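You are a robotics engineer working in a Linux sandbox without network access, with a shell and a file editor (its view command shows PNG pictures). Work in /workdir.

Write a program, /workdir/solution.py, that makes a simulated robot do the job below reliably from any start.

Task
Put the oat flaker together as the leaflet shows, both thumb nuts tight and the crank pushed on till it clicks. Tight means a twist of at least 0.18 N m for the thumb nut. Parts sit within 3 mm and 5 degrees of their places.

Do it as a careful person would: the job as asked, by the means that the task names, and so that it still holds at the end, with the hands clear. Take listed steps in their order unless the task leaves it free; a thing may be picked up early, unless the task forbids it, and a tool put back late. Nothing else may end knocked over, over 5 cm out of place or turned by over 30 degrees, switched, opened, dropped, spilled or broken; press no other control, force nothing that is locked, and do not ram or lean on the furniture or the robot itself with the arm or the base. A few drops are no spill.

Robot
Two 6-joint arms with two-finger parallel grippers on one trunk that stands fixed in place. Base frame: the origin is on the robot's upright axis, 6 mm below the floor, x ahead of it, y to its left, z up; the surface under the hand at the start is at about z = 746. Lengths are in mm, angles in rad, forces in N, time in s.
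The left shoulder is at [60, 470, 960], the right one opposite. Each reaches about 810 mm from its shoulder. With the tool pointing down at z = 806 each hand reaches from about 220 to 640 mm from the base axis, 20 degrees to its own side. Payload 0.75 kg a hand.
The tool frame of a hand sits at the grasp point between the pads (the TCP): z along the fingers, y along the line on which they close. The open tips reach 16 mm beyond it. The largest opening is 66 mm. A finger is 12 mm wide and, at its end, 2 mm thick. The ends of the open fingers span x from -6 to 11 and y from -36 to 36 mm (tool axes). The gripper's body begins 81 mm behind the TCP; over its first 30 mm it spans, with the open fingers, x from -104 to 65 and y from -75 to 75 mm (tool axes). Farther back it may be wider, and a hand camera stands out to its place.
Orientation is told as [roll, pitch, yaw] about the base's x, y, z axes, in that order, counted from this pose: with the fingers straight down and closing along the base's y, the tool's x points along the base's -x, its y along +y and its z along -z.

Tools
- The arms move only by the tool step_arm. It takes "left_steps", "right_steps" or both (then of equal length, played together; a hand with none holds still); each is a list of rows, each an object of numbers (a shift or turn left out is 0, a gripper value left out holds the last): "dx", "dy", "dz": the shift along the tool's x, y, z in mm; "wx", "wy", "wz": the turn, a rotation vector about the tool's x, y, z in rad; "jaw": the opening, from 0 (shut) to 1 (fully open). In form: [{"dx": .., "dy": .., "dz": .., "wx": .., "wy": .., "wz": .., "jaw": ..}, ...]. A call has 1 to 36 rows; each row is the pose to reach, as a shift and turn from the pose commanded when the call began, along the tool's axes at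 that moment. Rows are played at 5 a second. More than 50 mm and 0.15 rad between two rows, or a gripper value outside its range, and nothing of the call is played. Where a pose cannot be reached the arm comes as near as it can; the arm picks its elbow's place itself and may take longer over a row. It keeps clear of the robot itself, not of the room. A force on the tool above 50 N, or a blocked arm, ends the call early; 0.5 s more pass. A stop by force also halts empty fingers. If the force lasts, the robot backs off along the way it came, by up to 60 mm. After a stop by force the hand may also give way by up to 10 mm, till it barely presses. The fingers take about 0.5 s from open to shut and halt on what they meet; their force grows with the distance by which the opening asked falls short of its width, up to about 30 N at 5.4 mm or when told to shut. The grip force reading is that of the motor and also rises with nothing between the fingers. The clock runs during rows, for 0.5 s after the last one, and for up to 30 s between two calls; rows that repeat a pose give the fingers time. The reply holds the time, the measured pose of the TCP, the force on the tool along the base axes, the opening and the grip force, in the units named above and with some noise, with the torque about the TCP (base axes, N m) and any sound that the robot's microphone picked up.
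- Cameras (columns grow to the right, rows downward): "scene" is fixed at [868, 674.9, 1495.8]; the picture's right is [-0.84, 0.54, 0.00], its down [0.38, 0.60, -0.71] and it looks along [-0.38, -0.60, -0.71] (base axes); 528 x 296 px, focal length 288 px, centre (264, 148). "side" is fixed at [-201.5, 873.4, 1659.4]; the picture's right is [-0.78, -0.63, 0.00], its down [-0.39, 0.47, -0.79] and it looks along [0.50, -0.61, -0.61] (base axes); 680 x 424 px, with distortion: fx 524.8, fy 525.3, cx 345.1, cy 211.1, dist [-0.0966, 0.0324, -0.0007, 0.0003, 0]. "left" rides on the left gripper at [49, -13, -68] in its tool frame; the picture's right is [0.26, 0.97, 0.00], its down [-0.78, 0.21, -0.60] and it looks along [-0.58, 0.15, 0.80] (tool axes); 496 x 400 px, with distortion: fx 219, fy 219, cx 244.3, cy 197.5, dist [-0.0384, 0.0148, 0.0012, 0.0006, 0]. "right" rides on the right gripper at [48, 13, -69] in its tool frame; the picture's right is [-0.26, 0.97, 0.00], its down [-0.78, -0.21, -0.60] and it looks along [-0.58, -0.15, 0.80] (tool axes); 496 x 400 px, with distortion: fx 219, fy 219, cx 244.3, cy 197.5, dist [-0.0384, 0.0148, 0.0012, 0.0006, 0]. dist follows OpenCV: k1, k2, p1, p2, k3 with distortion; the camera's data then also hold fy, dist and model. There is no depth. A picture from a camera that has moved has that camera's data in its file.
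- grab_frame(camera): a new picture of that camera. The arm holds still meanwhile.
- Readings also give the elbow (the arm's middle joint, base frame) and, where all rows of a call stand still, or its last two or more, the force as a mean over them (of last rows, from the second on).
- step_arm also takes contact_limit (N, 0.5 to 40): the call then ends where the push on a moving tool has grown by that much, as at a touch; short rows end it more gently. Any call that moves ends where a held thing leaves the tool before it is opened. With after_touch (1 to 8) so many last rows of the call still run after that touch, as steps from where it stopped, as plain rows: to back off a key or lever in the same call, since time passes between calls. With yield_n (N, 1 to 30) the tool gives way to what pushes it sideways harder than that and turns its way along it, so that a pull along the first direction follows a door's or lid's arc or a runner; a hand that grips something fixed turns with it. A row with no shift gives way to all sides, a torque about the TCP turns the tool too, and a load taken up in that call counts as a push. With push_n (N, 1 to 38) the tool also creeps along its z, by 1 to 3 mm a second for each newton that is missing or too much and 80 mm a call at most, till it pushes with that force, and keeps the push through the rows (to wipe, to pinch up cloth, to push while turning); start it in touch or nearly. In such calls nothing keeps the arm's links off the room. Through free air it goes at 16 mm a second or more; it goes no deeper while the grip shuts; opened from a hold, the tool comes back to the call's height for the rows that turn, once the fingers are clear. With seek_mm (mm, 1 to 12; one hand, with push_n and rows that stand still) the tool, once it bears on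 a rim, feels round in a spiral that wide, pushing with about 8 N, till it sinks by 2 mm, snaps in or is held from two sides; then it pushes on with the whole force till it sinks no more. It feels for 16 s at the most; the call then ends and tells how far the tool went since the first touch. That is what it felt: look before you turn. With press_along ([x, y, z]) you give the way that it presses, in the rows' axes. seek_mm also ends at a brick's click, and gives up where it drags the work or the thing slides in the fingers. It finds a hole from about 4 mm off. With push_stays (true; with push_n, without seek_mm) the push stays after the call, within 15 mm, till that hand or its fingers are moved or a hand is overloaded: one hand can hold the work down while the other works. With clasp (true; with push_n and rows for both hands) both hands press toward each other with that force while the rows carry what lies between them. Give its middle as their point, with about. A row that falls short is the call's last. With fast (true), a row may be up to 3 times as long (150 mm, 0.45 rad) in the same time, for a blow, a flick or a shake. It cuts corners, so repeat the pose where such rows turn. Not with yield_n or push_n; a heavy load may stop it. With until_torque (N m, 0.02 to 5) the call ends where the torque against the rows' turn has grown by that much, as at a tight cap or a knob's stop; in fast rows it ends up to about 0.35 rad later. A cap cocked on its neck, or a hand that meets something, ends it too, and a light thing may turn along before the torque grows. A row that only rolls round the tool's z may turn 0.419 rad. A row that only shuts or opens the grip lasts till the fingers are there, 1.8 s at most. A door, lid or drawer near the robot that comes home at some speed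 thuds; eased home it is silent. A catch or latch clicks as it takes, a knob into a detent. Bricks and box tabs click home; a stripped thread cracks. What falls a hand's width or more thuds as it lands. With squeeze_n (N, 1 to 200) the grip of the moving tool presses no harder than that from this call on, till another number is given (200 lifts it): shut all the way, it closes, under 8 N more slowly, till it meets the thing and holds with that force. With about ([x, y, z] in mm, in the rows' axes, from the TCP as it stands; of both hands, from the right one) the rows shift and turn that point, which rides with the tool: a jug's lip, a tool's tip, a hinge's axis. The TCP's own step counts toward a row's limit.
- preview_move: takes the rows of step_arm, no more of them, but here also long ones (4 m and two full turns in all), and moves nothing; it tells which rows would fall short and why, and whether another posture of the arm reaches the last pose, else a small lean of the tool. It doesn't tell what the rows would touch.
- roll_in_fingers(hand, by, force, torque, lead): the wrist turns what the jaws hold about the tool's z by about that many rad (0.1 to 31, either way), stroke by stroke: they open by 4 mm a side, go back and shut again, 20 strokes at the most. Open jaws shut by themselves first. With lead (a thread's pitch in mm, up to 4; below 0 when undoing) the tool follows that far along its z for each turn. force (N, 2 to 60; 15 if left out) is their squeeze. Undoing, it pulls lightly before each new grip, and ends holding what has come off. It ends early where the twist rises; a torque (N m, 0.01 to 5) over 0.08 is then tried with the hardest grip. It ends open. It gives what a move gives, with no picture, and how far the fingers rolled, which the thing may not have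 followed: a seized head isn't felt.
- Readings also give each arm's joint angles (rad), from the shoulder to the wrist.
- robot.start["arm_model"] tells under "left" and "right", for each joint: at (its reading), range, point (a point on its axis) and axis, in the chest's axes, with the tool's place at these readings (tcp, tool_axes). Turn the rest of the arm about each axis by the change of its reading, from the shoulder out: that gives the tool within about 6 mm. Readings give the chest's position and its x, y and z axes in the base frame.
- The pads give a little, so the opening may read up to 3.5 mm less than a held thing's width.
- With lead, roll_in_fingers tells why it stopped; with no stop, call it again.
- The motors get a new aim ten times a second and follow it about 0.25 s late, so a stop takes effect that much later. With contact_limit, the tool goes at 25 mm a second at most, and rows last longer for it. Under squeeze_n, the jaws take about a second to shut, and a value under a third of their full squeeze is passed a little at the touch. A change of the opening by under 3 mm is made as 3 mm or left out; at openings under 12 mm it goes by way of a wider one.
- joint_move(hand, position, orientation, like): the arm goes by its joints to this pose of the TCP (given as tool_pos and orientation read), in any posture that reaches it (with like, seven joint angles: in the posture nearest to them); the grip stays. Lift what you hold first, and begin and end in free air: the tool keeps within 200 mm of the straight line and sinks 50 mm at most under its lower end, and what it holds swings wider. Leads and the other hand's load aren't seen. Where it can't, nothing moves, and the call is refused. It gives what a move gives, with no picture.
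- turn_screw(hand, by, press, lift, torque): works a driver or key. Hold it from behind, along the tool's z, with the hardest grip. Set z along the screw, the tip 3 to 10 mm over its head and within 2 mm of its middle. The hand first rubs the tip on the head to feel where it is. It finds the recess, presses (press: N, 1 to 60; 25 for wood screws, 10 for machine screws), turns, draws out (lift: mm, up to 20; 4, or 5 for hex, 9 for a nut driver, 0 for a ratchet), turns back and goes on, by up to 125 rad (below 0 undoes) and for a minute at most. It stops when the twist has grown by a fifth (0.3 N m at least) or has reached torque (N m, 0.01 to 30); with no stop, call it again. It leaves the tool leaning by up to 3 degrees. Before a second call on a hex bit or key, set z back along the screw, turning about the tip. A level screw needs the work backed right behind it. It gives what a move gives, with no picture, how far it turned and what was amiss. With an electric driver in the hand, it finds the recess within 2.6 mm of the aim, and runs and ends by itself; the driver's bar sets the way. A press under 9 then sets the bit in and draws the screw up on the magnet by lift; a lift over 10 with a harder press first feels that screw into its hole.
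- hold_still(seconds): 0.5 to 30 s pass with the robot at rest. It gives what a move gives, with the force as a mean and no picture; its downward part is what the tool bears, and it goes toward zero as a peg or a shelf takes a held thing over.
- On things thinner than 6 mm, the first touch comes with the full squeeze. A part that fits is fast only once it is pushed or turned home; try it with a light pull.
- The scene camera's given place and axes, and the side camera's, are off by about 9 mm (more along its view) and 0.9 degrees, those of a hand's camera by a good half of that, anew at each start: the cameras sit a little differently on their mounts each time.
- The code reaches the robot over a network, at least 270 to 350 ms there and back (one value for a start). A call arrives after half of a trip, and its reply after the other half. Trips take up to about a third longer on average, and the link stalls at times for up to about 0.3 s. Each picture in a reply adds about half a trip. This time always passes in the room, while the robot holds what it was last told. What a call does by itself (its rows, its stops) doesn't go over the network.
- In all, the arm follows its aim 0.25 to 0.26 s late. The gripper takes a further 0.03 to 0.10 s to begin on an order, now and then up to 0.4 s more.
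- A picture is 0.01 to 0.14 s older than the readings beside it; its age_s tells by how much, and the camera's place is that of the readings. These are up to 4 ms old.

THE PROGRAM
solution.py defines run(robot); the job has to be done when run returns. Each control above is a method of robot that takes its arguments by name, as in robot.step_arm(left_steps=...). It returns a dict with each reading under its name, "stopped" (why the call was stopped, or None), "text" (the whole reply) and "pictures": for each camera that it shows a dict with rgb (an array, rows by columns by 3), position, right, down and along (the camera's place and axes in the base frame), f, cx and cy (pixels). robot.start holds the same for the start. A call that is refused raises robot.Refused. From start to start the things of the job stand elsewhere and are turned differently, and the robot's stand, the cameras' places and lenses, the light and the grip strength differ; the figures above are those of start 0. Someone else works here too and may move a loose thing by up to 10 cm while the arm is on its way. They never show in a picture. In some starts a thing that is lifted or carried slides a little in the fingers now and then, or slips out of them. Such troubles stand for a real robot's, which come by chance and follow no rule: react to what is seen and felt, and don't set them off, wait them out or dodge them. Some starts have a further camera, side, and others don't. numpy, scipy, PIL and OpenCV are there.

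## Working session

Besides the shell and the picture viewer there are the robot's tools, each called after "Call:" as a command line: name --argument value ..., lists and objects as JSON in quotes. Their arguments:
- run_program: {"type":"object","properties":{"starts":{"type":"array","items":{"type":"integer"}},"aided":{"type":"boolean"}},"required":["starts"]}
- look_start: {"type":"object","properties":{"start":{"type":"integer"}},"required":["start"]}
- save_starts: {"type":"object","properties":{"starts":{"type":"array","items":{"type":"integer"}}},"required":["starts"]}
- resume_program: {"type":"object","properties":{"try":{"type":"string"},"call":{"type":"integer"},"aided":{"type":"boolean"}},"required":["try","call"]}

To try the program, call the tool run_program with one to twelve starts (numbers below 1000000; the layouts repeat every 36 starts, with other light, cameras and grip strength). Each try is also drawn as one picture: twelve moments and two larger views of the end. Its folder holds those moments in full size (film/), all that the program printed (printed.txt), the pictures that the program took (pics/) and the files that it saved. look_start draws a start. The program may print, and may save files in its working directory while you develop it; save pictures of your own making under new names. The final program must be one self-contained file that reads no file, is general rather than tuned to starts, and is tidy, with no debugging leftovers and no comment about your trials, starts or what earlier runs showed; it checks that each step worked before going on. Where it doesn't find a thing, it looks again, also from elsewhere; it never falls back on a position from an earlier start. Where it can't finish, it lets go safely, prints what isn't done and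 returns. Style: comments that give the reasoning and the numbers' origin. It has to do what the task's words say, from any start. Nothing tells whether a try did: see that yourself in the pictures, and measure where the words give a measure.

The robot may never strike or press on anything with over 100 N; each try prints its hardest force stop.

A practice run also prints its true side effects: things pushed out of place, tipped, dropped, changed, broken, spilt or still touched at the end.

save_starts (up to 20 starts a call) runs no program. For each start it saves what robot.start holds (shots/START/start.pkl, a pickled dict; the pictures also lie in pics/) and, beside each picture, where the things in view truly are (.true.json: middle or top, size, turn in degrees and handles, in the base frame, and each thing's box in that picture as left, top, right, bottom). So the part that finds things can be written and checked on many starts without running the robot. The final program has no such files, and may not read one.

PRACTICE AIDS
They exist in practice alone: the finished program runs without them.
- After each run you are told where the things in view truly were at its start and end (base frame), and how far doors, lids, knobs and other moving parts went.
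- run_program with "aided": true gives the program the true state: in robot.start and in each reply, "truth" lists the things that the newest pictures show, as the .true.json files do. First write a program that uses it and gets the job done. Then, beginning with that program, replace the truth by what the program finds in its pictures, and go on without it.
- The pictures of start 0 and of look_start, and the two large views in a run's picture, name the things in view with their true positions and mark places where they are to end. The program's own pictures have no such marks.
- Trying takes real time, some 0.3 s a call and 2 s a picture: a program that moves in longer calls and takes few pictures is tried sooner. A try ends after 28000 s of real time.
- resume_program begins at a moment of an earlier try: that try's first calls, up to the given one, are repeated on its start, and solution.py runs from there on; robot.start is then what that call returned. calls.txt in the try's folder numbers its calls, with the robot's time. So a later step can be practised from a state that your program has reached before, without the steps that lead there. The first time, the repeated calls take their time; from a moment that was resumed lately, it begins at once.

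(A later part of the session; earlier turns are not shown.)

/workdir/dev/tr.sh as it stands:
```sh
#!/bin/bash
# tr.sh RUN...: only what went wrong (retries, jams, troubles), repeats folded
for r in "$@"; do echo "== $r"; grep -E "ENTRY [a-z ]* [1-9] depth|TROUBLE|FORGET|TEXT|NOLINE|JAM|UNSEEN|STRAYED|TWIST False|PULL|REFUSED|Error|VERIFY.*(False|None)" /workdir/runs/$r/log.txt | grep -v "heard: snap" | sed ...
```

Call:
run_program --starts '[61,62,63,64,65,66,67,68,69,70,71,73]' --aided true

```text
start 61: the program ran to its end; ended at 2040 s after 798 calls; force stops 0; side effects: none; picture: runs/046_start61/film.png
truly, at the start (base frame, mm): flaker side middle [619.0, 305.0, 810.0], turned -89.0 degrees; bearing block middle [632.0, 178.0, 764.0], turned -89.0 degrees; bearing clamp middle [396.0, 278.0, 762.0], turned -30.0 degrees; flaker side middle [621.0, 246.0, 810.0], turned -89.0 degrees; bearing block middle [634.0, 115.0, 764.0], turned -89.0 degrees; bearing clamp middle [519.0, 118.0, 762.0], turned 86.0 degrees; flake cup middle [505.0, 292.0, 779.0], turned -89.0 degrees; top plate middle [421.0, 153.0, 761.0], turned -89.0 degrees; flaker brush middle [504.0, 226.0, 811.0], turned -89.0 degrees; short roller middle [402.0, -320.0, 775.0], turned -177.0 degrees; long roller middle [476.0, -327.0, 775.0], turned -177.0 degrees; hopper middle [605.0, -284.0, 796.0], turned -87.0 degrees; hopper lid middle [617.0, -418.0, 772.0], turned -87.0 degrees; thumb nut middle [350.0, 114.0, 758.0], turned 119.0 degrees; thumb nut middle [570.0, 354.0, 760.0], turned 165.0 degrees; crank middle [439.0, -455.0, 765.0], turned 3.0 degrees
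truly, at the end (base frame, mm): flaker side middle [555.0, -44.0, 823.0], turned 91.0 degrees; bearing block middle [555.0, -46.0, 859.0], turned -89.0 degrees; bearing clamp middle [557.0, -154.0, 877.0], turned -89.0 degrees; flaker side middle [557.0, -154.0, 823.0], turned 91.0 degrees; bearing block middle [557.0, -154.0, 859.0], turned 91.0 degrees; bearing clamp middle [555.0, -44.0, 877.0], turned -89.0 degrees; flake cup middle [556.0, -100.0, 792.0], turned -138.0 degrees; top plate middle [555.0, -100.0, 891.0], turned 91.0 degrees; flaker brush middle [504.0, -19.0, 829.0], turned -14.0 degrees; short roller middle [573.0, -98.0, 864.0], turned 1.0 degrees; long roller middle [539.0, -114.0, 864.0], turned -179.0 degrees; hopper middle [556.0, -100.0, 926.0], turned -126.0 degrees; hopper lid middle [555.0, -100.0, 980.0], turned -149.0 degrees; thumb nut middle [557.0, -154.0, 907.0], turned 44.0 degrees; thumb nut middle [555.0, -45.0, 907.0], turned -1.0 degrees; crank middle [540.0, -207.0, 829.0], turned 179.0 degrees
The oat flaker is together

start 62: the program ran to its end; ended at 3404 s after 1345 calls; force stops 0; side effects: none; picture: runs/046_start62/film.png
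truly, at the start (base frame, mm): flaker side middle [595.0, 317.0, 794.0], turned -93.0 degrees; bearing block middle [598.0, 187.0, 746.0], turned -93.0 degrees; bearing clamp middle [441.0, 66.0, 739.0], turned -98.0 degrees; flaker side middle [592.0, 257.0, 794.0], turned -93.0 degrees; bearing block middle [665.0, 373.0, 741.0], turned 37.0 degrees; bearing clamp middle [485.0, 128.0, 744.0], turned -93.0 degrees; flake cup middle [478.0, 313.0, 762.0], turned -93.0 degrees; top plate middle [381.0, 179.0, 743.0], turned -93.0 degrees; flaker brush middle [471.0, 246.0, 794.0], turned -93.0 degrees; short roller middle [345.0, -335.0, 758.0], turned 177.0 degrees; long roller middle [419.0, -351.0, 758.0], turned 177.0 degrees; hopper middle [524.0, -279.0, 779.0], turned 98.0 degrees; hopper lid middle [537.0, -466.0, 755.0], turned -167.0 degrees; thumb nut middle [317.0, 252.0, 740.0], turned 123.0 degrees; thumb nut middle [369.0, 291.0, 745.0], turned -93.0 degrees; crank middle [367.0, -476.0, 747.0], turned -3.0 degrees
truly, at the end (base frame, mm): flaker side middle [502.0, -28.0, 807.0], turned -93.0 degrees; bearing block middle [495.0, -139.0, 844.0], turned -92.0 degrees; bearing clamp middle [495.0, -140.0, 862.0], turned -93.0 degrees; flaker side middle [495.0, -139.0, 807.0], turned -93.0 degrees; bearing block middle [502.0, -28.0, 844.0], turned 88.0 degrees; bearing clamp middle [501.0, -27.0, 862.0], turned -94.0 degrees; flake cup middle [499.0, -83.0, 776.0], turned -35.0 degrees; top plate middle [498.0, -83.0, 877.0], turned -94.0 degrees; flaker brush middle [473.0, 254.0, 794.0], turned -96.0 degrees; short roller middle [516.0, -83.0, 848.0], turned -3.0 degrees; long roller middle [481.0, -97.0, 848.0], turned -3.0 degrees; hopper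 middle [498.0, -83.0, 912.0], turned 91.0 degrees; hopper lid middle [498.0, -82.0, 967.0], turned 100.0 degrees; thumb nut middle [495.0, -139.0, 893.0], turned -159.0 degrees; thumb nut middle [502.0, -28.0, 893.0], turned 72.0 degrees; crank middle [447.0, -318.0, 751.0], turned 86.0 degrees
capped

start 63: the program ran to its end; ended at 2251 s after 838 calls; force stops 0; side effects: none; picture: runs/046_start63/film.png
truly, at the start (base frame, mm): flaker side middle [584.0, 254.0, 797.0], turned -98.0 degrees; bearing block middle [373.0, 32.0, 745.0], turned 81.0 degrees; bearing clamp middle [468.0, 141.0, 748.0], turned -98.0 degrees; flaker side middle [575.0, 195.0, 797.0], turned -98.0 degrees; bearing block middle [540.0, 64.0, 750.0], turned 128.0 degrees; bearing clamp middle [459.0, 78.0, 748.0], turned -98.0 degrees; flake cup middle [409.0, 245.0, 766.0], turned 172.0 degrees; top plate middle [361.0, 137.0, 747.0], turned -98.0 degrees; flaker brush middle [456.0, 195.0, 797.0], turned -98.0 degrees; short roller middle [265.0, -375.0, 762.0], turned 176.0 degrees; long roller middle [338.0, -392.0, 762.0], turned 176.0 degrees; hopper middle [483.0, -322.0, 782.0], turned 78.0 degrees; hopper lid middle [467.0, -501.0, 759.0], turned -94.0 degrees; thumb nut middle [430.0, 333.0, 747.0], turned 67.0 degrees; thumb nut middle [300.0, 234.0, 744.0], turned -48.0 degrees; crank middle [284.0, -514.0, 751.0], turned -4.0 degrees
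truly, at the end (base frame, mm): flaker side middle [461.0, -80.0, 809.0], turned -98.0 degrees; bearing block middle [445.0, -189.0, 846.0], turned -98.0 degrees; bearing clamp middle [446.0, -190.0, 864.0], turned 83.0 degrees; flaker side middle [445.0, -189.0, 809.0], turned -98.0 degrees; bearing block middle [462.0, -80.0, 846.0], turned 81.0 degrees; bearing clamp middle [461.0, -81.0, 864.0], turned 82.0 degrees; flake cup middle [454.0, -135.0, 779.0], turned -145.0 degrees; top plate middle [454.0, -135.0, 879.0], turned -98.0 degrees; flaker brush middle [415.0, -46.0, 816.0], turned 119.0 degrees; short roller middle [471.0, -139.0, 851.0], turned 171.0 degrees; long roller middle [435.0, -142.0, 851.0], turned 171.0 degrees; hopper middle [454.0, -135.0, 914.0], turned -49.0 degrees; hopper lid middle [455.0, -135.0, 968.0], turned -28.0 degrees; thumb nut middle [461.0, -80.0, 894.0], turned -127.0 degrees; thumb nut middle [446.0, -189.0, 894.0], turned -142.0 degrees; crank middle [422.0, -234.0, 815.0], turned -8.0 degrees
The oat flaker is together

start 64: the program ran to its end; ended at 2135 s after 773 calls; force stops 0; side effects: none; picture: runs/046_start64/film.png
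truly, at the start (base frame, mm): flaker side middle [536.0, 407.0, 798.0], turned -87.0 degrees; bearing block middle [445.0, 153.0, 747.0], turned 94.0 degrees; bearing clamp middle [444.0, 276.0, 750.0], turned -87.0 degrees; flaker side middle [539.0, 349.0, 798.0], turned -87.0 degrees; bearing block middle [570.0, 245.0, 752.0], turned 37.0 degrees; bearing clamp middle [490.0, 204.0, 750.0], turned -92.0 degrees; flake cup middle [422.0, 392.0, 768.0], turned -87.0 degrees; top plate middle [341.0, 252.0, 749.0], turned -87.0 degrees; flaker brush middle [423.0, 326.0, 799.0], turned -87.0 degrees; short roller middle [340.0, -301.0, 764.0], turned -172.0 degrees; long roller middle [414.0, -302.0, 764.0], turned -172.0 degrees; hopper middle [538.0, -247.0, 784.0], turned -82.0 degrees; hopper lid middle [563.0, -379.0, 761.0], turned -82.0 degrees; thumb nut middle [622.0, 455.0, 746.0], turned -147.0 degrees; thumb nut middle [262.0, 314.0, 746.0], turned -86.0 degrees; crank middle [389.0, -431.0, 753.0], turned 8.0 degrees
truly, at the end (base frame, mm): flaker side middle [479.0, 55.0, 811.0], turned -87.0 degrees; bearing block middle [484.0, -55.0, 848.0], turned -87.0 degrees; bearing clamp middle [484.0, -54.0, 865.0], turned 93.0 degrees; flaker side middle [484.0, -54.0, 811.0], turned 93.0 degrees; bearing block middle [479.0, 55.0, 848.0], turned 92.0 degrees; bearing clamp middle [479.0, 55.0, 865.0], turned -88.0 degrees; flake cup middle [481.0, 0.0, 781.0], turned -23.0 degrees; top plate middle [481.0, 0.0, 880.0], turned 93.0 degrees; flaker brush middle [427.0, 80.0, 817.0], turned 95.0 degrees; short roller middle [499.0, 2.0, 852.0], turned 2.0 degrees; long roller middle [465.0, -13.0, 852.0], turned -178.0 degrees; hopper middle [481.0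, 0.0, 914.0], turned -55.0 degrees; hopper lid middle [481.0, 0.0, 968.0], turned 56.0 degrees; thumb nut middle [479.0, 55.0, 895.0], turned -71.0 degrees; thumb nut middle [484.0, -54.0, 895.0], turned 169.0 degrees; crank middle [470.0, -106.0, 817.0], turned 4.0 degrees
The oat flaker is together

start 65: the program ran to its end; ended at 1887 s after 723 calls; force stops 0; side effects: none; picture: runs/046_start65/film.png
truly, at the start (base frame, mm): flaker side middle [549.0, 293.0, 795.0], turned -100.0 degrees; bearing block middle [514.0, 172.0, 748.0], turned -103.0 degrees; bearing clamp middle [430.0, 183.0, 746.0], turned -100.0 degrees; flaker side middle [539.0, 234.0, 795.0], turned -100.0 degrees; bearing block middle [503.0, 107.0, 748.0], turned 44.0 degrees; bearing clamp middle [419.0, 119.0, 746.0], turned -100.0 degrees; flake cup middle [352.0, 302.0, 764.0], turned -115.0 degrees; top plate middle [322.0, 181.0, 745.0], turned -100.0 degrees; flaker brush middle [419.0, 237.0, 796.0], turned -100.0 degrees; short roller middle [244.0, -355.0, 760.0], turned 173.0 degrees; long roller middle [317.0, -376.0, 760.0], turned 173.0 degrees; hopper middle [446.0, -306.0, 781.0], turned -121.0 degrees; hopper lid middle [441.0, -492.0, 757.0], turned -97.0 degrees; thumb nut middle [565.0, 349.0, 742.0], turned 21.0 degrees; thumb nut middle [333.0, 54.0, 742.0], turned -74.0 degrees; crank middle [257.0, -496.0, 749.0], turned -7.0 degrees
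truly, at the end (base frame, mm): flaker side middle [435.0, -52.0, 808.0], turned -96.0 degrees; bearing block middle [422.0, -162.0, 845.0], turned 84.0 degrees; bearing clamp middle [422.0, -163.0, 863.0], turned -97.0 degrees; flaker side middle [422.0, -162.0, 808.0], turned -97.0 degrees; bearing block middle [435.0, -52.0, 845.0], turned 84.0 degrees; bearing clamp middle [435.0, -52.0, 863.0], turned -95.0 degrees; flake cup middle [429.0, -108.0, 777.0], turned -2.0 degrees; top plate middle [428.0, -107.0, 878.0], turned -97.0 degrees; flaker brush middle [388.0, -18.0, 815.0], turned 91.0 degrees; short roller middle [446.0, -108.0, 850.0], turned 173.0 degrees; long roller middle [409.0, -118.0, 850.0], turned 173.0 degrees; hopper middle [429.0, -107.0, 913.0], turned 32.0 degrees; hopper lid middle [429.0, -107.0, 967.0], turned -44.0 degrees; thumb nut middle [422.0, -162.0, 893.0], turned 50.0 degrees; thumb nut middle [435.0, -52.0, 893.0], turned -172.0 degrees; crank middle [402.0, -212.0, 814.0], turned -6.0 degrees
The oat flaker is together

start 66: the program ran to its end; ended at 2399 s after 923 calls; force stops 0; side effects: none; picture: runs/046_start66/film.png
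truly, at the start (base frame, mm): flaker side middle [547.0, 420.0, 796.0], turned -82.0 degrees; bearing block middle [591.0, 299.0, 751.0], turned -16.0 degrees; bearing clamp middle [508.0, 295.0, 749.0], turned -90.0 degrees; flaker side middle [555.0, 363.0, 796.0], turned -82.0 degrees; bearing block middle [583.0, 237.0, 751.0], turned -82.0 degrees; bearing clamp middle [459.0, 228.0, 749.0], turned 139.0 degrees; flake cup middle [342.0, 379.0, 766.0], turned -143.0 degrees; top plate middle [372.0, 251.0, 748.0], turned -82.0 degrees; flaker brush middle [445.0, 330.0, 796.0], turned -82.0 degrees; short roller middle [416.0, -239.0, 762.0], turned -172.0 degrees; long roller middle [489.0, -241.0, 762.0], turned -172.0 degrees; hopper middle [611.0, -189.0, 782.0], turned -82.0 degrees; hopper lid middle [633.0, -319.0, 759.0], turned -82.0 degrees; thumb nut middle [492.0, 160.0, 745.0], turned 150.0 degrees; thumb nut middle [324.0, 449.0, 745.0], turned 130.0 degrees; crank middle [463.0, -368.0, 752.0], turned 8.0 degrees
truly, at the end (base frame, mm): flaker side middle [544.0, -51.0, 808.0], turned -81.0 degrees; bearing block middle [526.0, 55.0, 844.0], turned -80.0 degrees; bearing clamp middle [543.0, -51.0, 861.0], turned -81.0 degrees; flaker side middle [526.0, 55.0, 808.0], turned -81.0 degrees; bearing block middle [544.0, -50.0, 844.0], turned -80.0 degrees; bearing clamp middle [526.0, 54.0, 861.0], turned 100.0 degrees; flake cup middle [535.0, 3.0, 778.0], turned 137.0 degrees; top plate middle [534.0, 2.0, 875.0], turned 99.0 degrees; flaker brush middle [473.0, 73.0, 815.0], turned 17.0 degrees; short roller middle [551.0, 6.0, 848.0], turned 10.0 degrees; long roller middle [521.0, -14.0, 848.0], turned -171.0 degrees; hopper middle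 [534.0, 2.0, 909.0], turned 11.0 degrees; hopper lid middle [534.0, 2.0, 961.0], turned 12.0 degrees; thumb nut middle [543.0, -51.0, 891.0], turned 93.0 degrees; thumb nut middle [526.0, 55.0, 891.0], turned -145.0 degrees; crank middle [532.0, -104.0, 814.0], turned -171.0 degrees
The oat flaker is together

start 67: the program ran to its end; ended at 2209 s after 844 calls; force stops 0; side effects: none; picture: runs/046_start67/film.png
truly, at the start (base frame, mm): flaker side middle [625.0, 239.0, 799.0], turned -100.0 degrees; bearing block middle [620.0, 89.0, 752.0], turned -107.0 degrees; bearing clamp middle [552.0, 127.0, 750.0], turned 165.0 degrees; flaker side middle [615.0, 181.0, 799.0], turned -100.0 degrees; bearing block middle [602.0, 48.0, 752.0], turned -100.0 degrees; bearing clamp middle [488.0, 126.0, 750.0], turned -30.0 degrees; flake cup middle [473.0, 269.0, 768.0], turned 11.0 degrees; top plate middle [398.0, 128.0, 749.0], turned -100.0 degrees; flaker brush middle [495.0, 184.0, 799.0], turned -100.0 degrees; short roller middle [279.0, -365.0, 764.0], turned 173.0 degrees; long roller middle [350.0, -386.0, 764.0], turned 173.0 degrees; hopper middle [486.0, -367.0, 784.0], turned -97.0 degrees; hopper lid middle [458.0, -503.0, 761.0], turned 112.0 degrees; thumb nut middle [350.0, 268.0, 746.0], turned -169.0 degrees; thumb nut middle [328.0, 135.0, 746.0], turned -150.0 degrees; crank middle [291.0, -506.0, 753.0], turned -7.0 degrees
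truly, at the end (base frame, mm): flaker side middle [491.0, -91.0, 812.0], turned 80.0 degrees; bearing block middle [490.0, -91.0, 848.0], turned -100.0 degrees; bearing clamp middle [471.0, -200.0, 866.0], turned 77.0 degrees; flaker side middle [471.0, -200.0, 812.0], turned 80.0 degrees; bearing block middle [471.0, -200.0, 848.0], turned -100.0 degrees; bearing clamp middle [491.0, -91.0, 866.0], turned -100.0 degrees; flake cup middle [482.0, -145.0, 781.0], turned 30.0 degrees; top plate middle [482.0, -145.0, 881.0], turned -100.0 degrees; flaker brush middle [445.0, -55.0, 818.0], turned 129.0 degrees; short roller middle [497.0, -152.0, 853.0], turned -10.0 degrees; long roller middle [461.0, -155.0, 853.0], turned 170.0 degrees; hopper middle [482.0, -144.0, 916.0], turned 102.0 degrees; hopper lid middle [482.0, -144.0, 970.0], turned -63.0 degrees; thumb nut middle [472.0, -200.0, 897.0], turned -95.0 degrees; thumb nut middle [491.0, -91.0, 897.0], turned -150.0 degrees; crank middle [447.0, -248.0, 817.0], turned -9.0 degrees
The oat flaker is together

start 68: the program ran to its end; ended at 2148 s after 787 calls; force stops 0; side effects: none; picture: runs/046_start68/film.png
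truly, at the start (base frame, mm): flaker side middle [547.0, 158.0, 806.0], turned -101.0 degrees; bearing block middle [533.0, 34.0, 760.0], turned -101.0 degrees; bearing clamp middle [429.0, 54.0, 758.0], turned -101.0 degrees; flaker side middle [536.0, 102.0, 806.0], turned -101.0 degrees; bearing block middle [521.0, -28.0, 760.0], turned -101.0 degrees; bearing clamp middle [417.0, -8.0, 758.0], turned -101.0 degrees; flake cup middle [435.0, 170.0, 776.0], turned -101.0 degrees; top plate middle [324.0, 55.0, 757.0], turned -101.0 degrees; flaker brush middle [419.0, 107.0, 806.0], turned -101.0 degrees; short roller middle [243.0, -418.0, 772.0], turned 166.0 degrees; long roller middle [310.0, -447.0, 772.0], turned 166.0 degrees; hopper middle [444.0, -444.0, 792.0], turned -104.0 degrees; hopper lid middle [389.0, -581.0, 769.0], turned -55.0 degrees; thumb nut middle [640.0, 234.0, 754.0], turned -102.0 degrees; thumb nut middle [313.0, 196.0, 760.0], turned -66.0 degrees; crank middle [238.0, -556.0, 761.0], turned -14.0 degrees
truly, at the end (base frame, mm): flaker side middle [440.0, -134.0, 818.0], turned -101.0 degrees; bearing block middle [420.0, -241.0, 854.0], turned -101.0 degrees; bearing clamp middle [419.0, -240.0, 872.0], turned -101.0 degrees; flaker side middle [420.0, -240.0, 818.0], turned -101.0 degrees; bearing block middle [440.0, -134.0, 854.0], turned -100.0 degrees; bearing clamp middle [440.0, -134.0, 872.0], turned -100.0 degrees; flake cup middle [430.0, -186.0, 788.0], turned -171.0 degrees; top plate middle [430.0, -186.0, 886.0], turned 79.0 degrees; flaker brush middle [396.0, -99.0, 825.0], turned -8.0 degrees; short roller middle [446.0, -193.0, 859.0], turned 169.0 degrees; long roller middle [411.0, -197.0, 859.0],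 turned 170.0 degrees; hopper middle [430.0, -187.0, 920.0], turned -159.0 degrees; hopper lid middle [430.0, -187.0, 973.0], turned 67.0 degrees; thumb nut middle [440.0, -134.0, 902.0], turned 73.0 degrees; thumb nut middle [420.0, -240.0, 902.0], turned -117.0 degrees; crank middle [397.0, -287.0, 824.0], turned -10.0 degrees
The oat flaker is together

start 69: the program ran to its end; ended at 1989 s after 751 calls; force stops 0; side effects: none; picture: runs/046_start69/film.png
truly, at the start (base frame, mm): flaker side middle [442.0, 358.0, 801.0], turned -83.0 degrees; bearing block middle [493.0, 252.0, 757.0], turned -147.0 degrees; bearing clamp middle [366.0, 227.0, 755.0], turned -83.0 degrees; flaker side middle [449.0, 303.0, 801.0], turned -83.0 degrees; bearing block middle [475.0, 180.0, 757.0], turned -83.0 degrees; bearing clamp middle [354.0, 157.0, 755.0], turned 98.0 degrees; flake cup middle [336.0, 335.0, 772.0], turned -83.0 degrees; top plate middle [260.0, 210.0, 754.0], turned -90.0 degrees; flaker brush middle [341.0, 272.0, 801.0], turned -83.0 degrees; short roller middle [382.0, -311.0, 768.0], turned -160.0 degrees; long roller middle [451.0, -297.0, 768.0], turned -160.0 degrees; hopper middle [556.0, -222.0, 787.0], turned -70.0 degrees; hopper lid middle [605.0, -341.0, 765.0], turned -70.0 degrees; thumb nut middle [487.0, 465.0, 751.0], turned 125.0 degrees; thumb nut middle [437.0, 239.0, 756.0], turned -54.0 degrees; crank middle [453.0, -423.0, 758.0], turned 20.0 degrees
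truly, at the end (base frame, mm): flaker side middle [443.0, 52.0, 813.0], turned -77.0 degrees; bearing block middle [467.0, -49.0, 847.0], turned -77.0 degrees; bearing clamp middle [467.0, -49.0, 864.0], turned -77.0 degrees; flaker side middle [467.0, -49.0, 813.0], turned -76.0 degrees; bearing block middle [443.0, 52.0, 847.0], turned -77.0 degrees; bearing clamp middle [443.0, 52.0, 864.0], turned -76.0 degrees; flake cup middle [455.0, 1.0, 784.0], turned 3.0 degrees; top plate middle [456.0, 2.0, 878.0], turned -77.0 degrees; flaker brush middle [390.0, 66.0, 819.0], turned 6.0 degrees; short roller middle [470.0, 6.0, 852.0], turned 13.0 degrees; long roller middle [442.0, -14.0, 852.0], turned -167.0 degrees; hopper middle [456.0, 2.0, 911.0], turned -25.0 degrees; hopper lid middle [456.0, 2.0, 962.0], turned -116.0 degrees; thumb nut middle [443.0, 52.0, 893.0], turned 86.0 degrees; thumb nut middle [467.0, -49.0, 893.0], turned -158.0 degrees; crank middle [464.0, -100.0, 818.0], turned 14.0 degrees
The oat flaker is together

start 70: the program ran to its end; ended at 2032 s after 755 calls; force stops 0; side effects: none; picture: runs/046_start70/film.png
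truly, at the start (base frame, mm): flaker side middle [501.0, 421.0, 795.0], turned -88.0 degrees; bearing block middle [516.0, 299.0, 750.0], turned -88.0 degrees; bearing clamp middle [412.0, 295.0, 748.0], turned -88.0 degrees; flaker side middle [504.0, 365.0, 795.0], turned -88.0 degrees; bearing block middle [519.0, 238.0, 750.0], turned -88.0 degrees; bearing clamp middle [429.0, 237.0, 748.0], turned 56.0 degrees; flake cup middle [392.0, 407.0, 765.0], turned -88.0 degrees; top plate middle [312.0, 271.0, 747.0], turned -88.0 degrees; flaker brush middle [391.0, 343.0, 795.0], turned -88.0 degrees; short roller middle [382.0, -280.0, 761.0], turned -173.0 degrees; long roller middle [453.0, -282.0, 761.0], turned -173.0 degrees; hopper middle [575.0, -233.0, 781.0], turned -83.0 degrees; hopper lid middle [558.0, -388.0, 758.0], turned 23.0 degrees; thumb nut middle [318.0, 375.0, 749.0], turned 122.0 degrees; thumb nut middle [307.0, 142.0, 744.0], turned -14.0 degrees; crank middle [426.0, -407.0, 751.0], turned 7.0 degrees
truly, at the end (base frame, mm): flaker side middle [489.0, -43.0, 807.0], turned -86.0 degrees; bearing block middle [488.0, -44.0, 842.0], turned 94.0 degrees; bearing clamp middle [488.0, -44.0, 859.0], turned 94.0 degrees; flaker side middle [481.0, 62.0, 807.0], turned 94.0 degrees; bearing block middle [480.0, 62.0, 842.0], turned -86.0 degrees; bearing clamp middle [480.0, 62.0, 859.0], turned -86.0 degrees; flake cup middle [486.0, 9.0, 777.0], turned -28.0 degrees; top plate middle [484.0, 9.0, 873.0], turned 94.0 degrees; flaker brush middle [430.0, 84.0, 813.0], turned -5.0 degrees; short roller middle [501.0, 11.0, 846.0], turned 4.0 degrees; long roller middle [469.0, -6.0, 846.0], turned -176.0 degrees; hopper middle [484.0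, 9.0, 907.0], turned -26.0 degrees; hopper lid middle [484.0, 9.0, 958.0], turned 164.0 degrees; thumb nut middle [489.0, -44.0, 888.0], turned -36.0 degrees; thumb nut middle [481.0, 62.0, 888.0], turned 174.0 degrees; crank middle [480.0, -95.0, 813.0], turned 4.0 degrees
The oat flaker is together

start 71: the program ran to its end; ended at 2134 s after 796 calls; force stops 0; side effects: none; picture: runs/046_start71/film.png
truly, at the start (base frame, mm): flaker side middle [530.0, 365.0, 796.0], turned -85.0 degrees; bearing block middle [542.0, 242.0, 750.0], turned -28.0 degrees; bearing clamp middle [445.0, 229.0, 748.0], turned -85.0 degrees; flaker side middle [536.0, 306.0, 796.0], turned -85.0 degrees; bearing block middle [539.0, 181.0, 750.0], turned -81.0 degrees; bearing clamp middle [451.0, 166.0, 748.0], turned -85.0 degrees; flake cup middle [417.0, 344.0, 766.0], turned -85.0 degrees; top plate middle [343.0, 200.0, 747.0], turned -85.0 degrees; flaker brush middle [421.0, 278.0, 797.0], turned -85.0 degrees; short roller middle [323.0, -282.0, 762.0], turned 179.0 degrees; long roller middle [396.0, -295.0, 762.0], turned 179.0 degrees; hopper middle [528.0, -261.0, 782.0], turned -91.0 degrees; hopper lid middle [509.0, -395.0, 759.0], turned -67.0 degrees; thumb nut middle [646.0, 376.0, 744.0], turned 173.0 degrees; thumb nut middle [303.0, 340.0, 749.0], turned -82.0 degrees; crank middle [350.0, -419.0, 751.0], turned -1.0 degrees
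truly, at the end (base frame, mm): flaker side middle [485.0, 15.0, 809.0], turned -90.0 degrees; bearing block middle [485.0, 15.0, 846.0], turned 91.0 degrees; bearing clamp middle [485.0, 15.0, 863.0], turned 90.0 degrees; flaker side middle [487.0, -94.0, 809.0], turned 91.0 degrees; bearing block middle [487.0, -95.0, 846.0], turned 91.0 degrees; bearing clamp middle [486.0, -95.0, 863.0], turned 92.0 degrees; flake cup middle [487.0, -41.0, 778.0], turned -24.0 degrees; top plate middle [486.0, -40.0, 878.0], turned 91.0 degrees; flaker brush middle [434.0, 41.0, 815.0], turned 100.0 degrees; short roller middle [504.0, -37.0, 850.0], turned 1.0 degrees; long roller middle [469.0, -54.0, 850.0], turned -179.0 degrees; hopper middle [486.0, -40.0, 912.0], turned -135.0 degrees; hopper lid middle [486.0, -39.0, 966.0], turned -171.0 degrees; thumb nut middle [485.0, 15.0, 893.0], turned 71.0 degrees; thumb nut middle [486.0, -95.0, 893.0], turned 87.0 degrees; crank middle [467.0, -147.0, 815.0], turned -180.0 degrees
The oat flaker is together

start 73: the program ran to its end; ended at 2204 s after 812 calls; force stops 0; side effects: none; picture: runs/046_start73/film.png
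truly, at the start (base frame, mm): flaker side middle [536.0, 425.0, 793.0], turned -82.0 degrees; bearing block middle [590.0, 306.0, 747.0], turned 164.0 degrees; bearing clamp middle [456.0, 161.0, 741.0], turned -95.0 degrees; flaker side middle [544.0, 368.0, 793.0], turned -82.0 degrees; bearing block middle [639.0, 354.0, 743.0], turned -170.0 degrees; bearing clamp middle [413.0, 262.0, 745.0], turned 15.0 degrees; flake cup middle [428.0, 420.0, 763.0], turned -123.0 degrees; top plate middle [358.0, 252.0, 744.0], turned -82.0 degrees; flaker brush middle [432.0, 334.0, 794.0], turned -82.0 degrees; short roller middle [411.0, -304.0, 759.0], turned -173.0 degrees; long roller middle [484.0, -307.0, 759.0], turned -173.0 degrees; hopper middle [610.0, -256.0, 779.0], turned -83.0 degrees; hopper lid middle [643.0, -393.0, 756.0], turned 148.0 degrees; thumb nut middle [512.0, 273.0, 746.0], turned -76.0 degrees; thumb nut middle [283.0, 288.0, 742.0], turned -63.0 degrees; crank middle [456.0, -436.0, 748.0], turned 7.0 degrees
truly, at the end (base frame, mm): flaker side middle [515.0, 70.0, 806.0], turned 98.0 degrees; bearing block middle [515.0, 70.0, 842.0], turned 98.0 degrees; bearing clamp middle [529.0, -39.0, 860.0], turned 98.0 degrees; flaker side middle [529.0, -39.0, 806.0], turned 98.0 degrees; bearing block middle [529.0, -38.0, 842.0], turned -82.0 degrees; bearing clamp middle [514.0, 70.0, 860.0], turned -82.0 degrees; flake cup middle [523.0, 16.0, 776.0], turned -41.0 degrees; top plate middle [522.0, 16.0, 874.0], turned 98.0 degrees; flaker brush middle [461.0, 90.0, 812.0], turned 2.0 degrees; short roller middle [539.0, 18.0, 847.0], turned 7.0 degrees; long roller middle [507.0, -1.0, 847.0], turned -172.0 degrees; hopper middle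 [522.0, 16.0, 909.0], turned -79.0 degrees; hopper lid middle [522.0, 16.0, 962.0], turned -127.0 degrees; thumb nut middle [515.0, 70.0, 890.0], turned -179.0 degrees; thumb nut middle [530.0, -38.0, 890.0], turned 79.0 degrees; crank middle [519.0, -93.0, 812.0], turned 179.0 degrees
The oat flaker is together
```

```bash
cd /workdir; W=600 dev/tr.sh 046_start{61,63,64,65,66,67,68,69,70,71,73}; W=3000 dev/tr.sh 046_start62
```

```text
== 046_start61
473 VERIFY left nut None; 757 ENTRY crank 1 9.8 of 10.0 aside 3.1; 
== 046_start63
108 JAM left side 127.75 111.77; 
== 046_start64

== 046_start65
302 JAM left clamp 23.29 18.83; 306 JAM left clamp 7.44 3.00; 673 UNSEEN crank [None]; 682 UNSEEN crank [None]; 
== 046_start66
56 stopped in row 9 (left hand): the held thing left the tool; 56 !the cup has left the fingers; 58 FORGET cup; 347 JAM right clamp 22.49 18.03; 349 UNSEEN clamp [None]; 811 stopped in row 9 (right hand): the held thing left the tool; 811 !the hopper has left the fingers; 813 FORGET hopper; 
== 046_start67
396 JAM right clamp 9.65 3.00; 429 JAM plate 10.05 0.00; 580 UNSEEN nut [None]; 582 UNSEEN nut [None]; 776 UNSEEN crank [None]; 
== 046_start68
198 JAM left block 42.22 24.98; 209 FORGET block; 209 !things are not where they were; 
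== 046_start69

== 046_start70

== 046_start71
168 JAM left block 42.38 34.69; 198 FORGET block; 198 !things are not where they were; 
== 046_start73
721 JAM hopper 6.50 0.00; 
== 046_start62
202 UNSEEN block [None]; 365 JAM plate 5.07 0.00; 572 UNSEEN nut [None]; 672 VERIFY right nut None; 672 VERIFY right nut None; 735 FORGET crank; 923 !no crank is to be seen; 1069 !no crank is to be seen; 
```

```bash
cd /workdir; awk '/attempt crank/{f=1} f' runs/046_start62/log.txt | grep -E "CHECKPOINT|TAKE|BRACE|ENTRY|PRESS|PULL|TROUBLE|JAM|SEAT|TEXT|SLID|peck|TRUTH|load" | cut -c1-170 | head -90
```

```text
 720 1870.0 CHECKPOINT attempt crank cpu 112
 720 1870.0 TAKE crank right cost 3.6 tilt 8 w 21.4 spot [ 415. -356.  747.]
 722 1877.7   TRUTH crank [367.0, -476.0, 747.0] yaw -3.00 tilt 90 [736.0, 759.0]
 724 1881.0   TRUTH crank [367.0, -476.0, 747.0] yaw -3.00 tilt 90 [736.0, 759.0]
 728 1888.2   TRUTH crank [368.0, -476.0, 792.0] yaw -3.00 tilt 90 [781.0, 803.0]
 728 1888.2   load [ 7.61 -0.34 11.74] doubt [0.31 0.19 0.55 1.62 0.54 0.53]
 730 1893.5   TRUTH crank [444.0, -320.0, 784.0] yaw 88.00 tilt 94 [770.0, 797.0]
 730 1893.5   load [ 7.06 -0.51 12.98] doubt [0.3  0.16 0.5  1.53 0.51 0.45]
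 735 1903.7   TRUTH crank [447.0, -318.0, 751.0] yaw 86.00 tilt 120 [713.0, 790.0]
 735 1903.7 CHECKPOINT attempt crank cpu 115
 737 1906.6   TRUTH crank [447.0, -318.0, 751.0] yaw 86.00 tilt 120 [713.0, 790.0]
 739 1910.3   TRUTH crank [447.0, -318.0, 751.0] yaw 86.00 tilt 120 [713.0, 790.0]
 741 1915.8   TRUTH crank [447.0, -318.0, 751.0] yaw 86.00 tilt 120 [713.0, 790.0]
 743 1919.9   TRUTH crank [447.0, -318.0, 751.0] yaw 86.00 tilt 120 [713.0, 790.0]
 745 1923.6   TRUTH crank [447.0, -318.0, 751.0] yaw 86.00 tilt 120 [713.0, 790.0]
 747 1927.9   TRUTH crank [447.0, -318.0, 751.0] yaw 86.00 tilt 120 [713.0, 790.0]
 749 1930.9   TRUTH crank [447.0, -318.0, 751.0] yaw 86.00 tilt 120 [713.0, 790.0]
 751 1934.5   TRUTH crank [447.0, -318.0, 751.0] yaw 86.00 tilt 120 [713.0, 790.0]
 753 1939.5   TRUTH crank [447.0, -318.0, 751.0] yaw 86.00 tilt 120 [713.0, 790.0]
 755 1942.5   TRUTH crank [447.0, -318.0, 751.0] yaw 86.00 tilt 120 [713.0, 790.0]
 757 1949.0   TRUTH crank [447.0, -318.0, 751.0] yaw 86.00 tilt 120 [713.0, 790.0]
 759 1954.5   TRUTH crank [447.0, -318.0, 751.0] yaw 86.00 tilt 120 [713.0, 790.0]
 761 1957.1   TRUTH crank [447.0, -318.0, 751.0] yaw 86.00 tilt 120 [713.0, 790.0]
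 763 1963.6   TRUTH crank [447.0, -318.0, 751.0] yaw 86.00 tilt 120 [713.0, 790.0]
 765 1969.2   TRUTH crank [447.0, -318.0, 751.0] yaw 86.00 tilt 120 [713.0, 790.0]
 767 1973.2   TRUTH crank [447.0, -318.0, 751.0] yaw 86.00 tilt 120 [713.0, 790.0]
 769 1977.4   TRUTH crank [447.0, -318.0, 751.0] yaw 86.00 tilt 120 [713.0, 790.0]
 771 1983.4   TRUTH crank [447.0, -318.0, 751.0] yaw 86.00 tilt 120 [713.0, 790.0]
 773 1987.2   TRUTH crank [447.0, -318.0, 751.0] yaw 86.00 tilt 120 [713.0, 790.0]
 775 1990.4   TRUTH crank [447.0, -318.0, 751.0] yaw 86.00 tilt 120 [713.0, 790.0]
 777 1994.6   TRUTH crank [447.0, -318.0, 751.0] yaw 86.00 tilt 120 [713.0, 790.0]
 779 1998.3   TRUTH crank [447.0, -318.0, 751.0] yaw 86.00 tilt 120 [713.0, 790.0]
 781 2002.2   TRUTH crank [447.0, -318.0, 751.0] yaw 86.00 tilt 120 [713.0, 790.0]
 783 2005.6   TRUTH crank [447.0, -318.0, 751.0] yaw 86.00 tilt 120 [713.0, 790.0]
 785 2010.5   TRUTH crank [447.0, -318.0, 751.0] yaw 86.00 tilt 120 [713.0, 790.0]
 787 2016.0   TRUTH crank [447.0, -318.0, 751.0] yaw 86.00 tilt 120 [713.0, 790.0]
 789 2020.3   TRUTH crank [447.0, -318.0, 751.0] yaw 86.00 tilt 120 [713.0, 790.0]
 791 2024.0   TRUTH crank [447.0, -318.0, 751.0] yaw 86.00 tilt 120 [713.0, 790.0]
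 793 2030.2   TRUTH crank [447.0, -318.0, 751.0] yaw 86.00 tilt 120 [713.0, 790.0]
 795 2036.3   TRUTH crank [447.0, -318.0, 751.0] yaw 86.00 tilt 120 [713.0, 790.0]
 798 2043.8   TRUTH crank [447.0, -318.0, 751.0] yaw 86.00 tilt 120 [713.0, 790.0]
 798 2043.8 SLID plate [501.13 -84.62 755.07] -3.43
 800 2045.8   TRUTH crank [447.0, -318.0, 751.0] yaw 86.00 tilt 120 [713.0, 790.0]
 802 2051.2   TRUTH crank [447.0, -318.0, 751.0] yaw 86.00 tilt 120 [713.0, 790.0]
 804 2056.3   TRUTH crank [447.0, -318.0, 751.0] yaw 86.00 tilt 120 [713.0, 790.0]
 806 2061.2   TRUTH crank [447.0, -318.0, 751.0] yaw 86.00 tilt 120 [713.0, 790.0]
 808 2066.7   TRUTH crank [447.0, -318.0, 751.0] yaw 86.00 tilt 120 [713.0, 790.0]
 810 2071.6   TRUTH crank [447.0, -318.0, 751.0] yaw 86.00 tilt 120 [713.0, 790.0]
 812 2076.7   TRUTH crank [447.0, -318.0, 751.0] yaw 86.00 tilt 120 [713.0, 790.0]
 814 2078.5   TRUTH crank [447.0, -318.0, 751.0] yaw 86.00 tilt 120 [713.0, 790.0]
 816 2085.2   TRUTH crank [447.0, -318.0, 751.0] yaw 86.00 tilt 120 [713.0, 790.0]
 818 2090.9   TRUTH crank [447.0, -318.0, 751.0] yaw 86.00 tilt 120 [713.0, 790.0]
 820 2097.1   TRUTH crank [447.0, -318.0, 751.0] yaw 86.00 tilt 120 [713.0, 790.0]
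 820 2097.1 SLID plate [501.56 -84.78 755.24] -3.76
 822 2104.2   TRUTH crank [447.0, -318.0, 751.0] yaw 86.00 tilt 120 [713.0, 790.0]
 824 2108.6   TRUTH crank [447.0, -318.0, 751.0] yaw 86.00 tilt 120 [713.0, 790.0]
 826 2115.4   TRUTH crank [447.0, -318.0, 751.0] yaw 86.00 tilt 120 [713.0, 790.0]
 828 2122.2   TRUTH crank [447.0, -318.0, 751.0] yaw 86.00 tilt 120 [713.0, 790.0]
 831 2130.2   TRUTH crank [447.0, -318.0, 751.0] yaw 86.00 tilt 120 [713.0, 790.0]
 833 2133.6   TRUTH crank [447.0, -318.0, 751.0] yaw 86.00 tilt 120 [713.0, 790.0]
 835 2139.6   TRUTH crank [447.0, -318.0, 751.0] yaw 86.00 tilt 120 [713.0, 790.0]
 837 2144.3   TRUTH crank [447.0, -318.0, 751.0] yaw 86.00 tilt 120 [713.0, 790.0]
 839 2149.9   TRUTH crank [447.0, -318.0, 751.0] yaw 86.00 tilt 120 [713.0, 790.0]
 841 2154.5   TRUTH crank [447.0, -318.0, 751.0] yaw 86.00 tilt 120 [713.0, 790.0]
 843 2157.4   TRUTH crank [447.0, -318.0, 751.0] yaw 86.00 tilt 120 [713.0, 790.0]
 845 2164.8   TRUTH crank [447.0, -318.0, 751.0] yaw 86.00 tilt 120 [713.0, 790.0]
 845 2164.8 SLID plate [500.56 -84.49 755.14] -3.89
 847 2170.8   TRUTH crank [447.0, -318.0, 751.0] yaw 86.00 tilt 120 [713.0, 790.0]
 849 2178.2   TRUTH crank [447.0, -318.0, 751.0] yaw 86.00 tilt 120 [713.0, 790.0]
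 851 2183.3   TRUTH crank [447.0, -318.0, 751.0] yaw 86.00 tilt 120 [713.0, 790.0]
 853 2189.9   TRUTH crank [447.0, -318.0, 751.0] yaw 86.00 tilt 120 [713.0, 790.0]
 855 2194.7   TRUTH crank [447.0, -318.0, 751.0] yaw 86.00 tilt 120 [713.0, 790.0]
 857 2197.9   TRUTH crank [447.0, -318.0, 751.0] yaw 86.00 tilt 120 [713.0, 790.0]
 859 2203.2   TRUTH crank [447.0, -318.0, 751.0] yaw 86.00 tilt 120 [713.0, 790.0]
 861 2208.5   TRUTH crank [447.0, -318.0, 751.0] yaw 86.00 tilt 120 [713.0, 790.0]
 863 2214.0   TRUTH crank [447.0, -318.0, 751.0] yaw 86.00 tilt 120 [713.0, 790.0]
 865 2221.2   TRUTH crank [447.0, -318.0, 751.0] yaw 86.00 tilt 120 [713.0, 790.0]
 867 2224.0   TRUTH crank [447.0, -318.0, 751.0] yaw 86.00 tilt 120 [713.0, 790.0]
 869 2229.0   TRUTH crank [447.0, -318.0, 751.0] yaw 86.00 tilt 120 [713.0, 790.0]
 871 2234.4   TRUTH crank [447.0, -318.0, 751.0] yaw 86.00 tilt 120 [713.0, 790.0]
 873 2238.1   TRUTH crank [447.0, -318.0, 751.0] yaw 86.00 tilt 120 [713.0, 790.0]
 876 2245.5   TRUTH crank [447.0, -318.0, 751.0] yaw 86.00 tilt 120 [713.0, 790.0]
 878 2248.6   TRUTH crank [447.0, -318.0, 751.0] yaw 86.00 tilt 120 [713.0, 790.0]
 880 2252.5   TRUTH crank [447.0, -318.0, 751.0] yaw 86.00 tilt 120 [713.0, 790.0]
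 882 2256.8   TRUTH crank [447.0, -318.0, 751.0] yaw 86.00 tilt 120 [713.0, 790.0]
 884 2261.4   TRUTH crank [447.0, -318.0, 751.0] yaw 86.00 tilt 120 [713.0, 790.0]
 886 2267.0   TRUTH crank [447.0, -318.0, 751.0] yaw 86.00 tilt 120 [713.0, 790.0]
 888 2270.8   TRUTH crank [447.0, -318.0, 751.0] yaw 86.00 tilt 120 [713.0, 790.0]
 890 2274.4   TRUTH crank [447.0, -318.0, 751.0] yaw 86.00 tilt 120 [713.0, 790.0]
 892 2283.0   TRUTH crank [447.0, -318.0, 751.0] yaw 86.00 tilt 120 [713.0, 790.0]
```

```bash
cd /workdir; awk '$1>=720 && $1<=737' runs/046_start62/log.txt | cut -c1-200; grep -E "BODY.*tray|size|BODY base" runs/046_start62/log.txt; ls runs/046_start62 runs/046_start62/film
```

```text
 720 1870.0 PIC 164 right
 720 1870.0   TRUTH hopper lid [498.0, -82.0, 967.0] yaw 100.00 tilt 0 [948.0, 986.0]
 720 1870.0   match lid share 0.53 len 562 seen 0.77 sur 0.7 [ 0.45  0.57 -1.32] [-0.75  0.99  0.67]
 720 1870.0 VERIFY lid True up -1.2 aside 0.5 angle 1.2
 720 1870.0 CHECKPOINT attempt crank cpu 112
 720 1870.0 TAKE crank right cost 3.6 tilt 8 w 21.4 spot [ 415. -356.  747.]
 721 1877.7   move right v42 to [ 339.1 -446.8  812.5] err [3.8 1.  0.7] [ 0.3 -0.2  0.1] w 38.6 F [2.1, 0.6, 2.3]
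 722 1877.7 PIC 165 right
 722 1877.7   TRUTH crank [367.0, -476.0, 747.0] yaw -3.00 tilt 90 [736.0, 759.0]
 722 1877.7   match crank share 0.54 len 562 seen 0.84 sur 1.4 [1.36 1.47 0.7 ] [-0.66 -0.21 -0.66]
 722 1877.7   match crank share 0.54 len 560 seen 0.84 sur 1.0 [1.36 1.49 0.7 ] [-0.82 -0.21 -0.66]
 722 1877.7   match crank share 0.55 len 545 seen 0.82 sur 0.6 [1.52 1.86 1.21] [-0.62  0.09 -0.96]
 723 1881.0   move right v6 to [ 336.6 -448.5  779.7] err [ 0.4 -0.   0.2] [-0.1 -0.1 -0. ] w 38.6 F [-0.9, -0.5, 1.7]
 724 1881.0 PIC 166 right
 724 1881.0   TRUTH crank [367.0, -476.0, 747.0] yaw -3.00 tilt 90 [736.0, 759.0]
 724 1881.0   match crank share 0.47 len 427 seen 0.53 sur 1.3 [0.18 0.37 0.71] [ 0.43  0.23 -0.14]
 724 1881.0   match crank share 0.49 len 417 seen 0.52 sur 0.7 [0.15 0.2  0.56] [ 0.16  0.47 -0.05]
 724 1881.0   match crank share 0.48 len 432 seen 0.53 sur 1.0 [-0.56 -1.68 -1.94] [-1.99 -0.43  1.28]
 725 1883.9   move right v6 to [ 335.2 -450.6  757.9] err [-1.2 -0.6 -0.2] [-0.   0.2 -0.7] w 38.6 F [-3.9, 1.2, 3.8]
 726 1885.6   grip right 0.0 -> 21.4
 727 1888.2   move right v7 to [ 336.8 -450.4  802.7] err [-0.2  0.1 -0.4] [ 0.2  0.  -0.2] w 21.4 F [-0.2, 0.7, -6.2]
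 728 1888.2 PIC 167 right
 728 1888.2   TRUTH crank [368.0, -476.0, 792.0] yaw -3.00 tilt 90 [781.0, 803.0]
 728 1888.2   match crank* share 0.52 len 310 seen 0.33 sur 2.0 [-0.47 -1.83 -1.34] [-2.73 -0.09  1.48]
 728 1888.2   match crank* share 0.51 len 302 seen 0.33 sur 1.2 [-0.56 -2.11 -1.76] [-2.76 -0.2   1.62]
 728 1888.2   match crank* share 0.52 len 300 seen 0.32 sur 1.0 [-0.56 -2.13 -1.78] [-3.08 -2.91  2.03]
 728 1888.2   match crank* share 0.48 len 332 seen 0.39 sur 0.7 [-0.63 -2.25 -1.97] [-2.54  9.06  1.01]
 728 1888.2   load [ 7.61 -0.34 11.74] doubt [0.31 0.19 0.55 1.62 0.54 0.53]
 729 1893.5   move right v28 to [ 422.7 -355.9  796. ] err [ 0.8 -0.3  2. ] [ 0.1 -0.2 -0.3] w 21.4 F [1.4, 0.0, 1.5]
 730 1893.5 PIC 168 right
 730 1893.5   TRUTH crank [444.0, -320.0, 784.0] yaw 88.00 tilt 94 [770.0, 797.0]
 730 1893.5   match crank* share 0.54 len 300 seen 0.33 sur 1.4 [ 0.71 -0.24 -1.27] [-0.85  0.11 -0.07]
 730 1893.5   match crank* share 0.56 len 305 seen 0.33 sur 1.0 [ 0.97 -0.29 -1.71] [-1.56  0.03 -0.17]
 730 1893.5   match crank* share 0.62 len 285 seen 0.33 sur 1.1 [ 0.95 -0.29 -1.68] [-4.74 -0.07 -0.18]
 730 1893.5   match crank* share 0.58 len 302 seen 0.34 sur 0.4 [ 1.05 -0.35 -1.86] [-4.99 -0.22 -0.62]
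 730 1893.5   load [ 7.06 -0.51 12.98] doubt [0.3  0.16 0.5  1.53 0.51 0.45]
 731 1897.0   move right v6 to [ 421.6 -354.2  766. ] err [0.4 1.4 0.7] [ 0.1 -0.1 -0.1] w 21.1 F [-1.2, 0.9, 5.5]
 732 1898.8   move right v3 to [ 422.2 -353.8  760.2] err [0.9 1.8 1.9] [ 0.2 -0.4  0. ] w 20.8 F [-0.2, 1.5, 5.5]
 733 1900.5   grip right 35.3 -> 35.0
 734 1903.7   move right v6 to [ 418.4 -355.4  812.7] err [ 0.2 -0.4  0.3] [-0.   0.2 -0.1] w 35.0 F [-1.0, 0.2, -5.0]
 735 1903.7 PIC 169 right
 735 1903.7   TRUTH crank [447.0, -318.0, 751.0] yaw 86.00 tilt 120 [713.0, 790.0]
 735 1903.7   match crank share 0.19 len 477 seen 0.73 sur 1.8 [ 2.56 -3.15  1.43] [-0.8   0.38  2.39]
 735 1903.7   match crank share 0.19 len 485 seen 0.74 sur 1.5 [ 2.6  -3.42  2.16] [-1.13  0.35  2.63]
 735 1903.7   match crank share 0.20 len 482 seen 0.73 sur 1.7 [ 1.58 -2.93  4.56] [-2.83  0.85  1.7 ]
 735 1903.7 FORGET crank
 735 1903.7 CHECKPOINT attempt crank cpu 115
 736 1906.6   move right v42 to [ 368.4 -368.7  950.7] err [-0.2  0.5  0.3] [ 0.1  0.1 -0.1] w 66.0 F [6.3, 3.7, -0.6]
 737 1906.6 PIC 170 right
 737 1906.6   TRUTH crank [447.0, -318.0, 751.0] yaw 86.00 tilt 120 [713.0, 790.0]
 737 1906.6   match right tray share 0.77 len 382 seen 0.46 sur 1.6 [0.94 1.14 1.52] [ 0.09 -0.23 -0.04]
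  45  121.1 size 0.99
  45  121.1 BODY base [501.  -82.9 813.6] yaw -3 tilt 0.0 
  45  121.1 BODY right tray [ 465.  -387.5  744. ] yaw -3 tilt 0.2 
  45  121.1 BODY left tray [499.1 223.6 749.8] yaw -3 tilt 0.1 
1345 3404.2 size 1.00
1345 3404.2 BODY base [501.  -85.7 813.5] yaw -3 tilt 0.2 
1345 3404.2 BODY right tray [ 464.  -388.6  742.3] yaw -3 tilt 0.4 
1345 3404.2 BODY left tray [499.3 229.6 748. ] yaw -4 tilt 0.1 
runs/046_start62:
calls.txt
cp
film
film.png
joints.txt
log.txt
pics
printed.txt
shots
solution.py

runs/046_start62/film:
00_0s.png
01_76s.png
02_194s.png
03_307s.png
04_477s.png
05_742s.png
06_1144s.png
07_1412s.png
08_1737s.png
09_2140s.png
10_2925s.png
11_3404s.png
```

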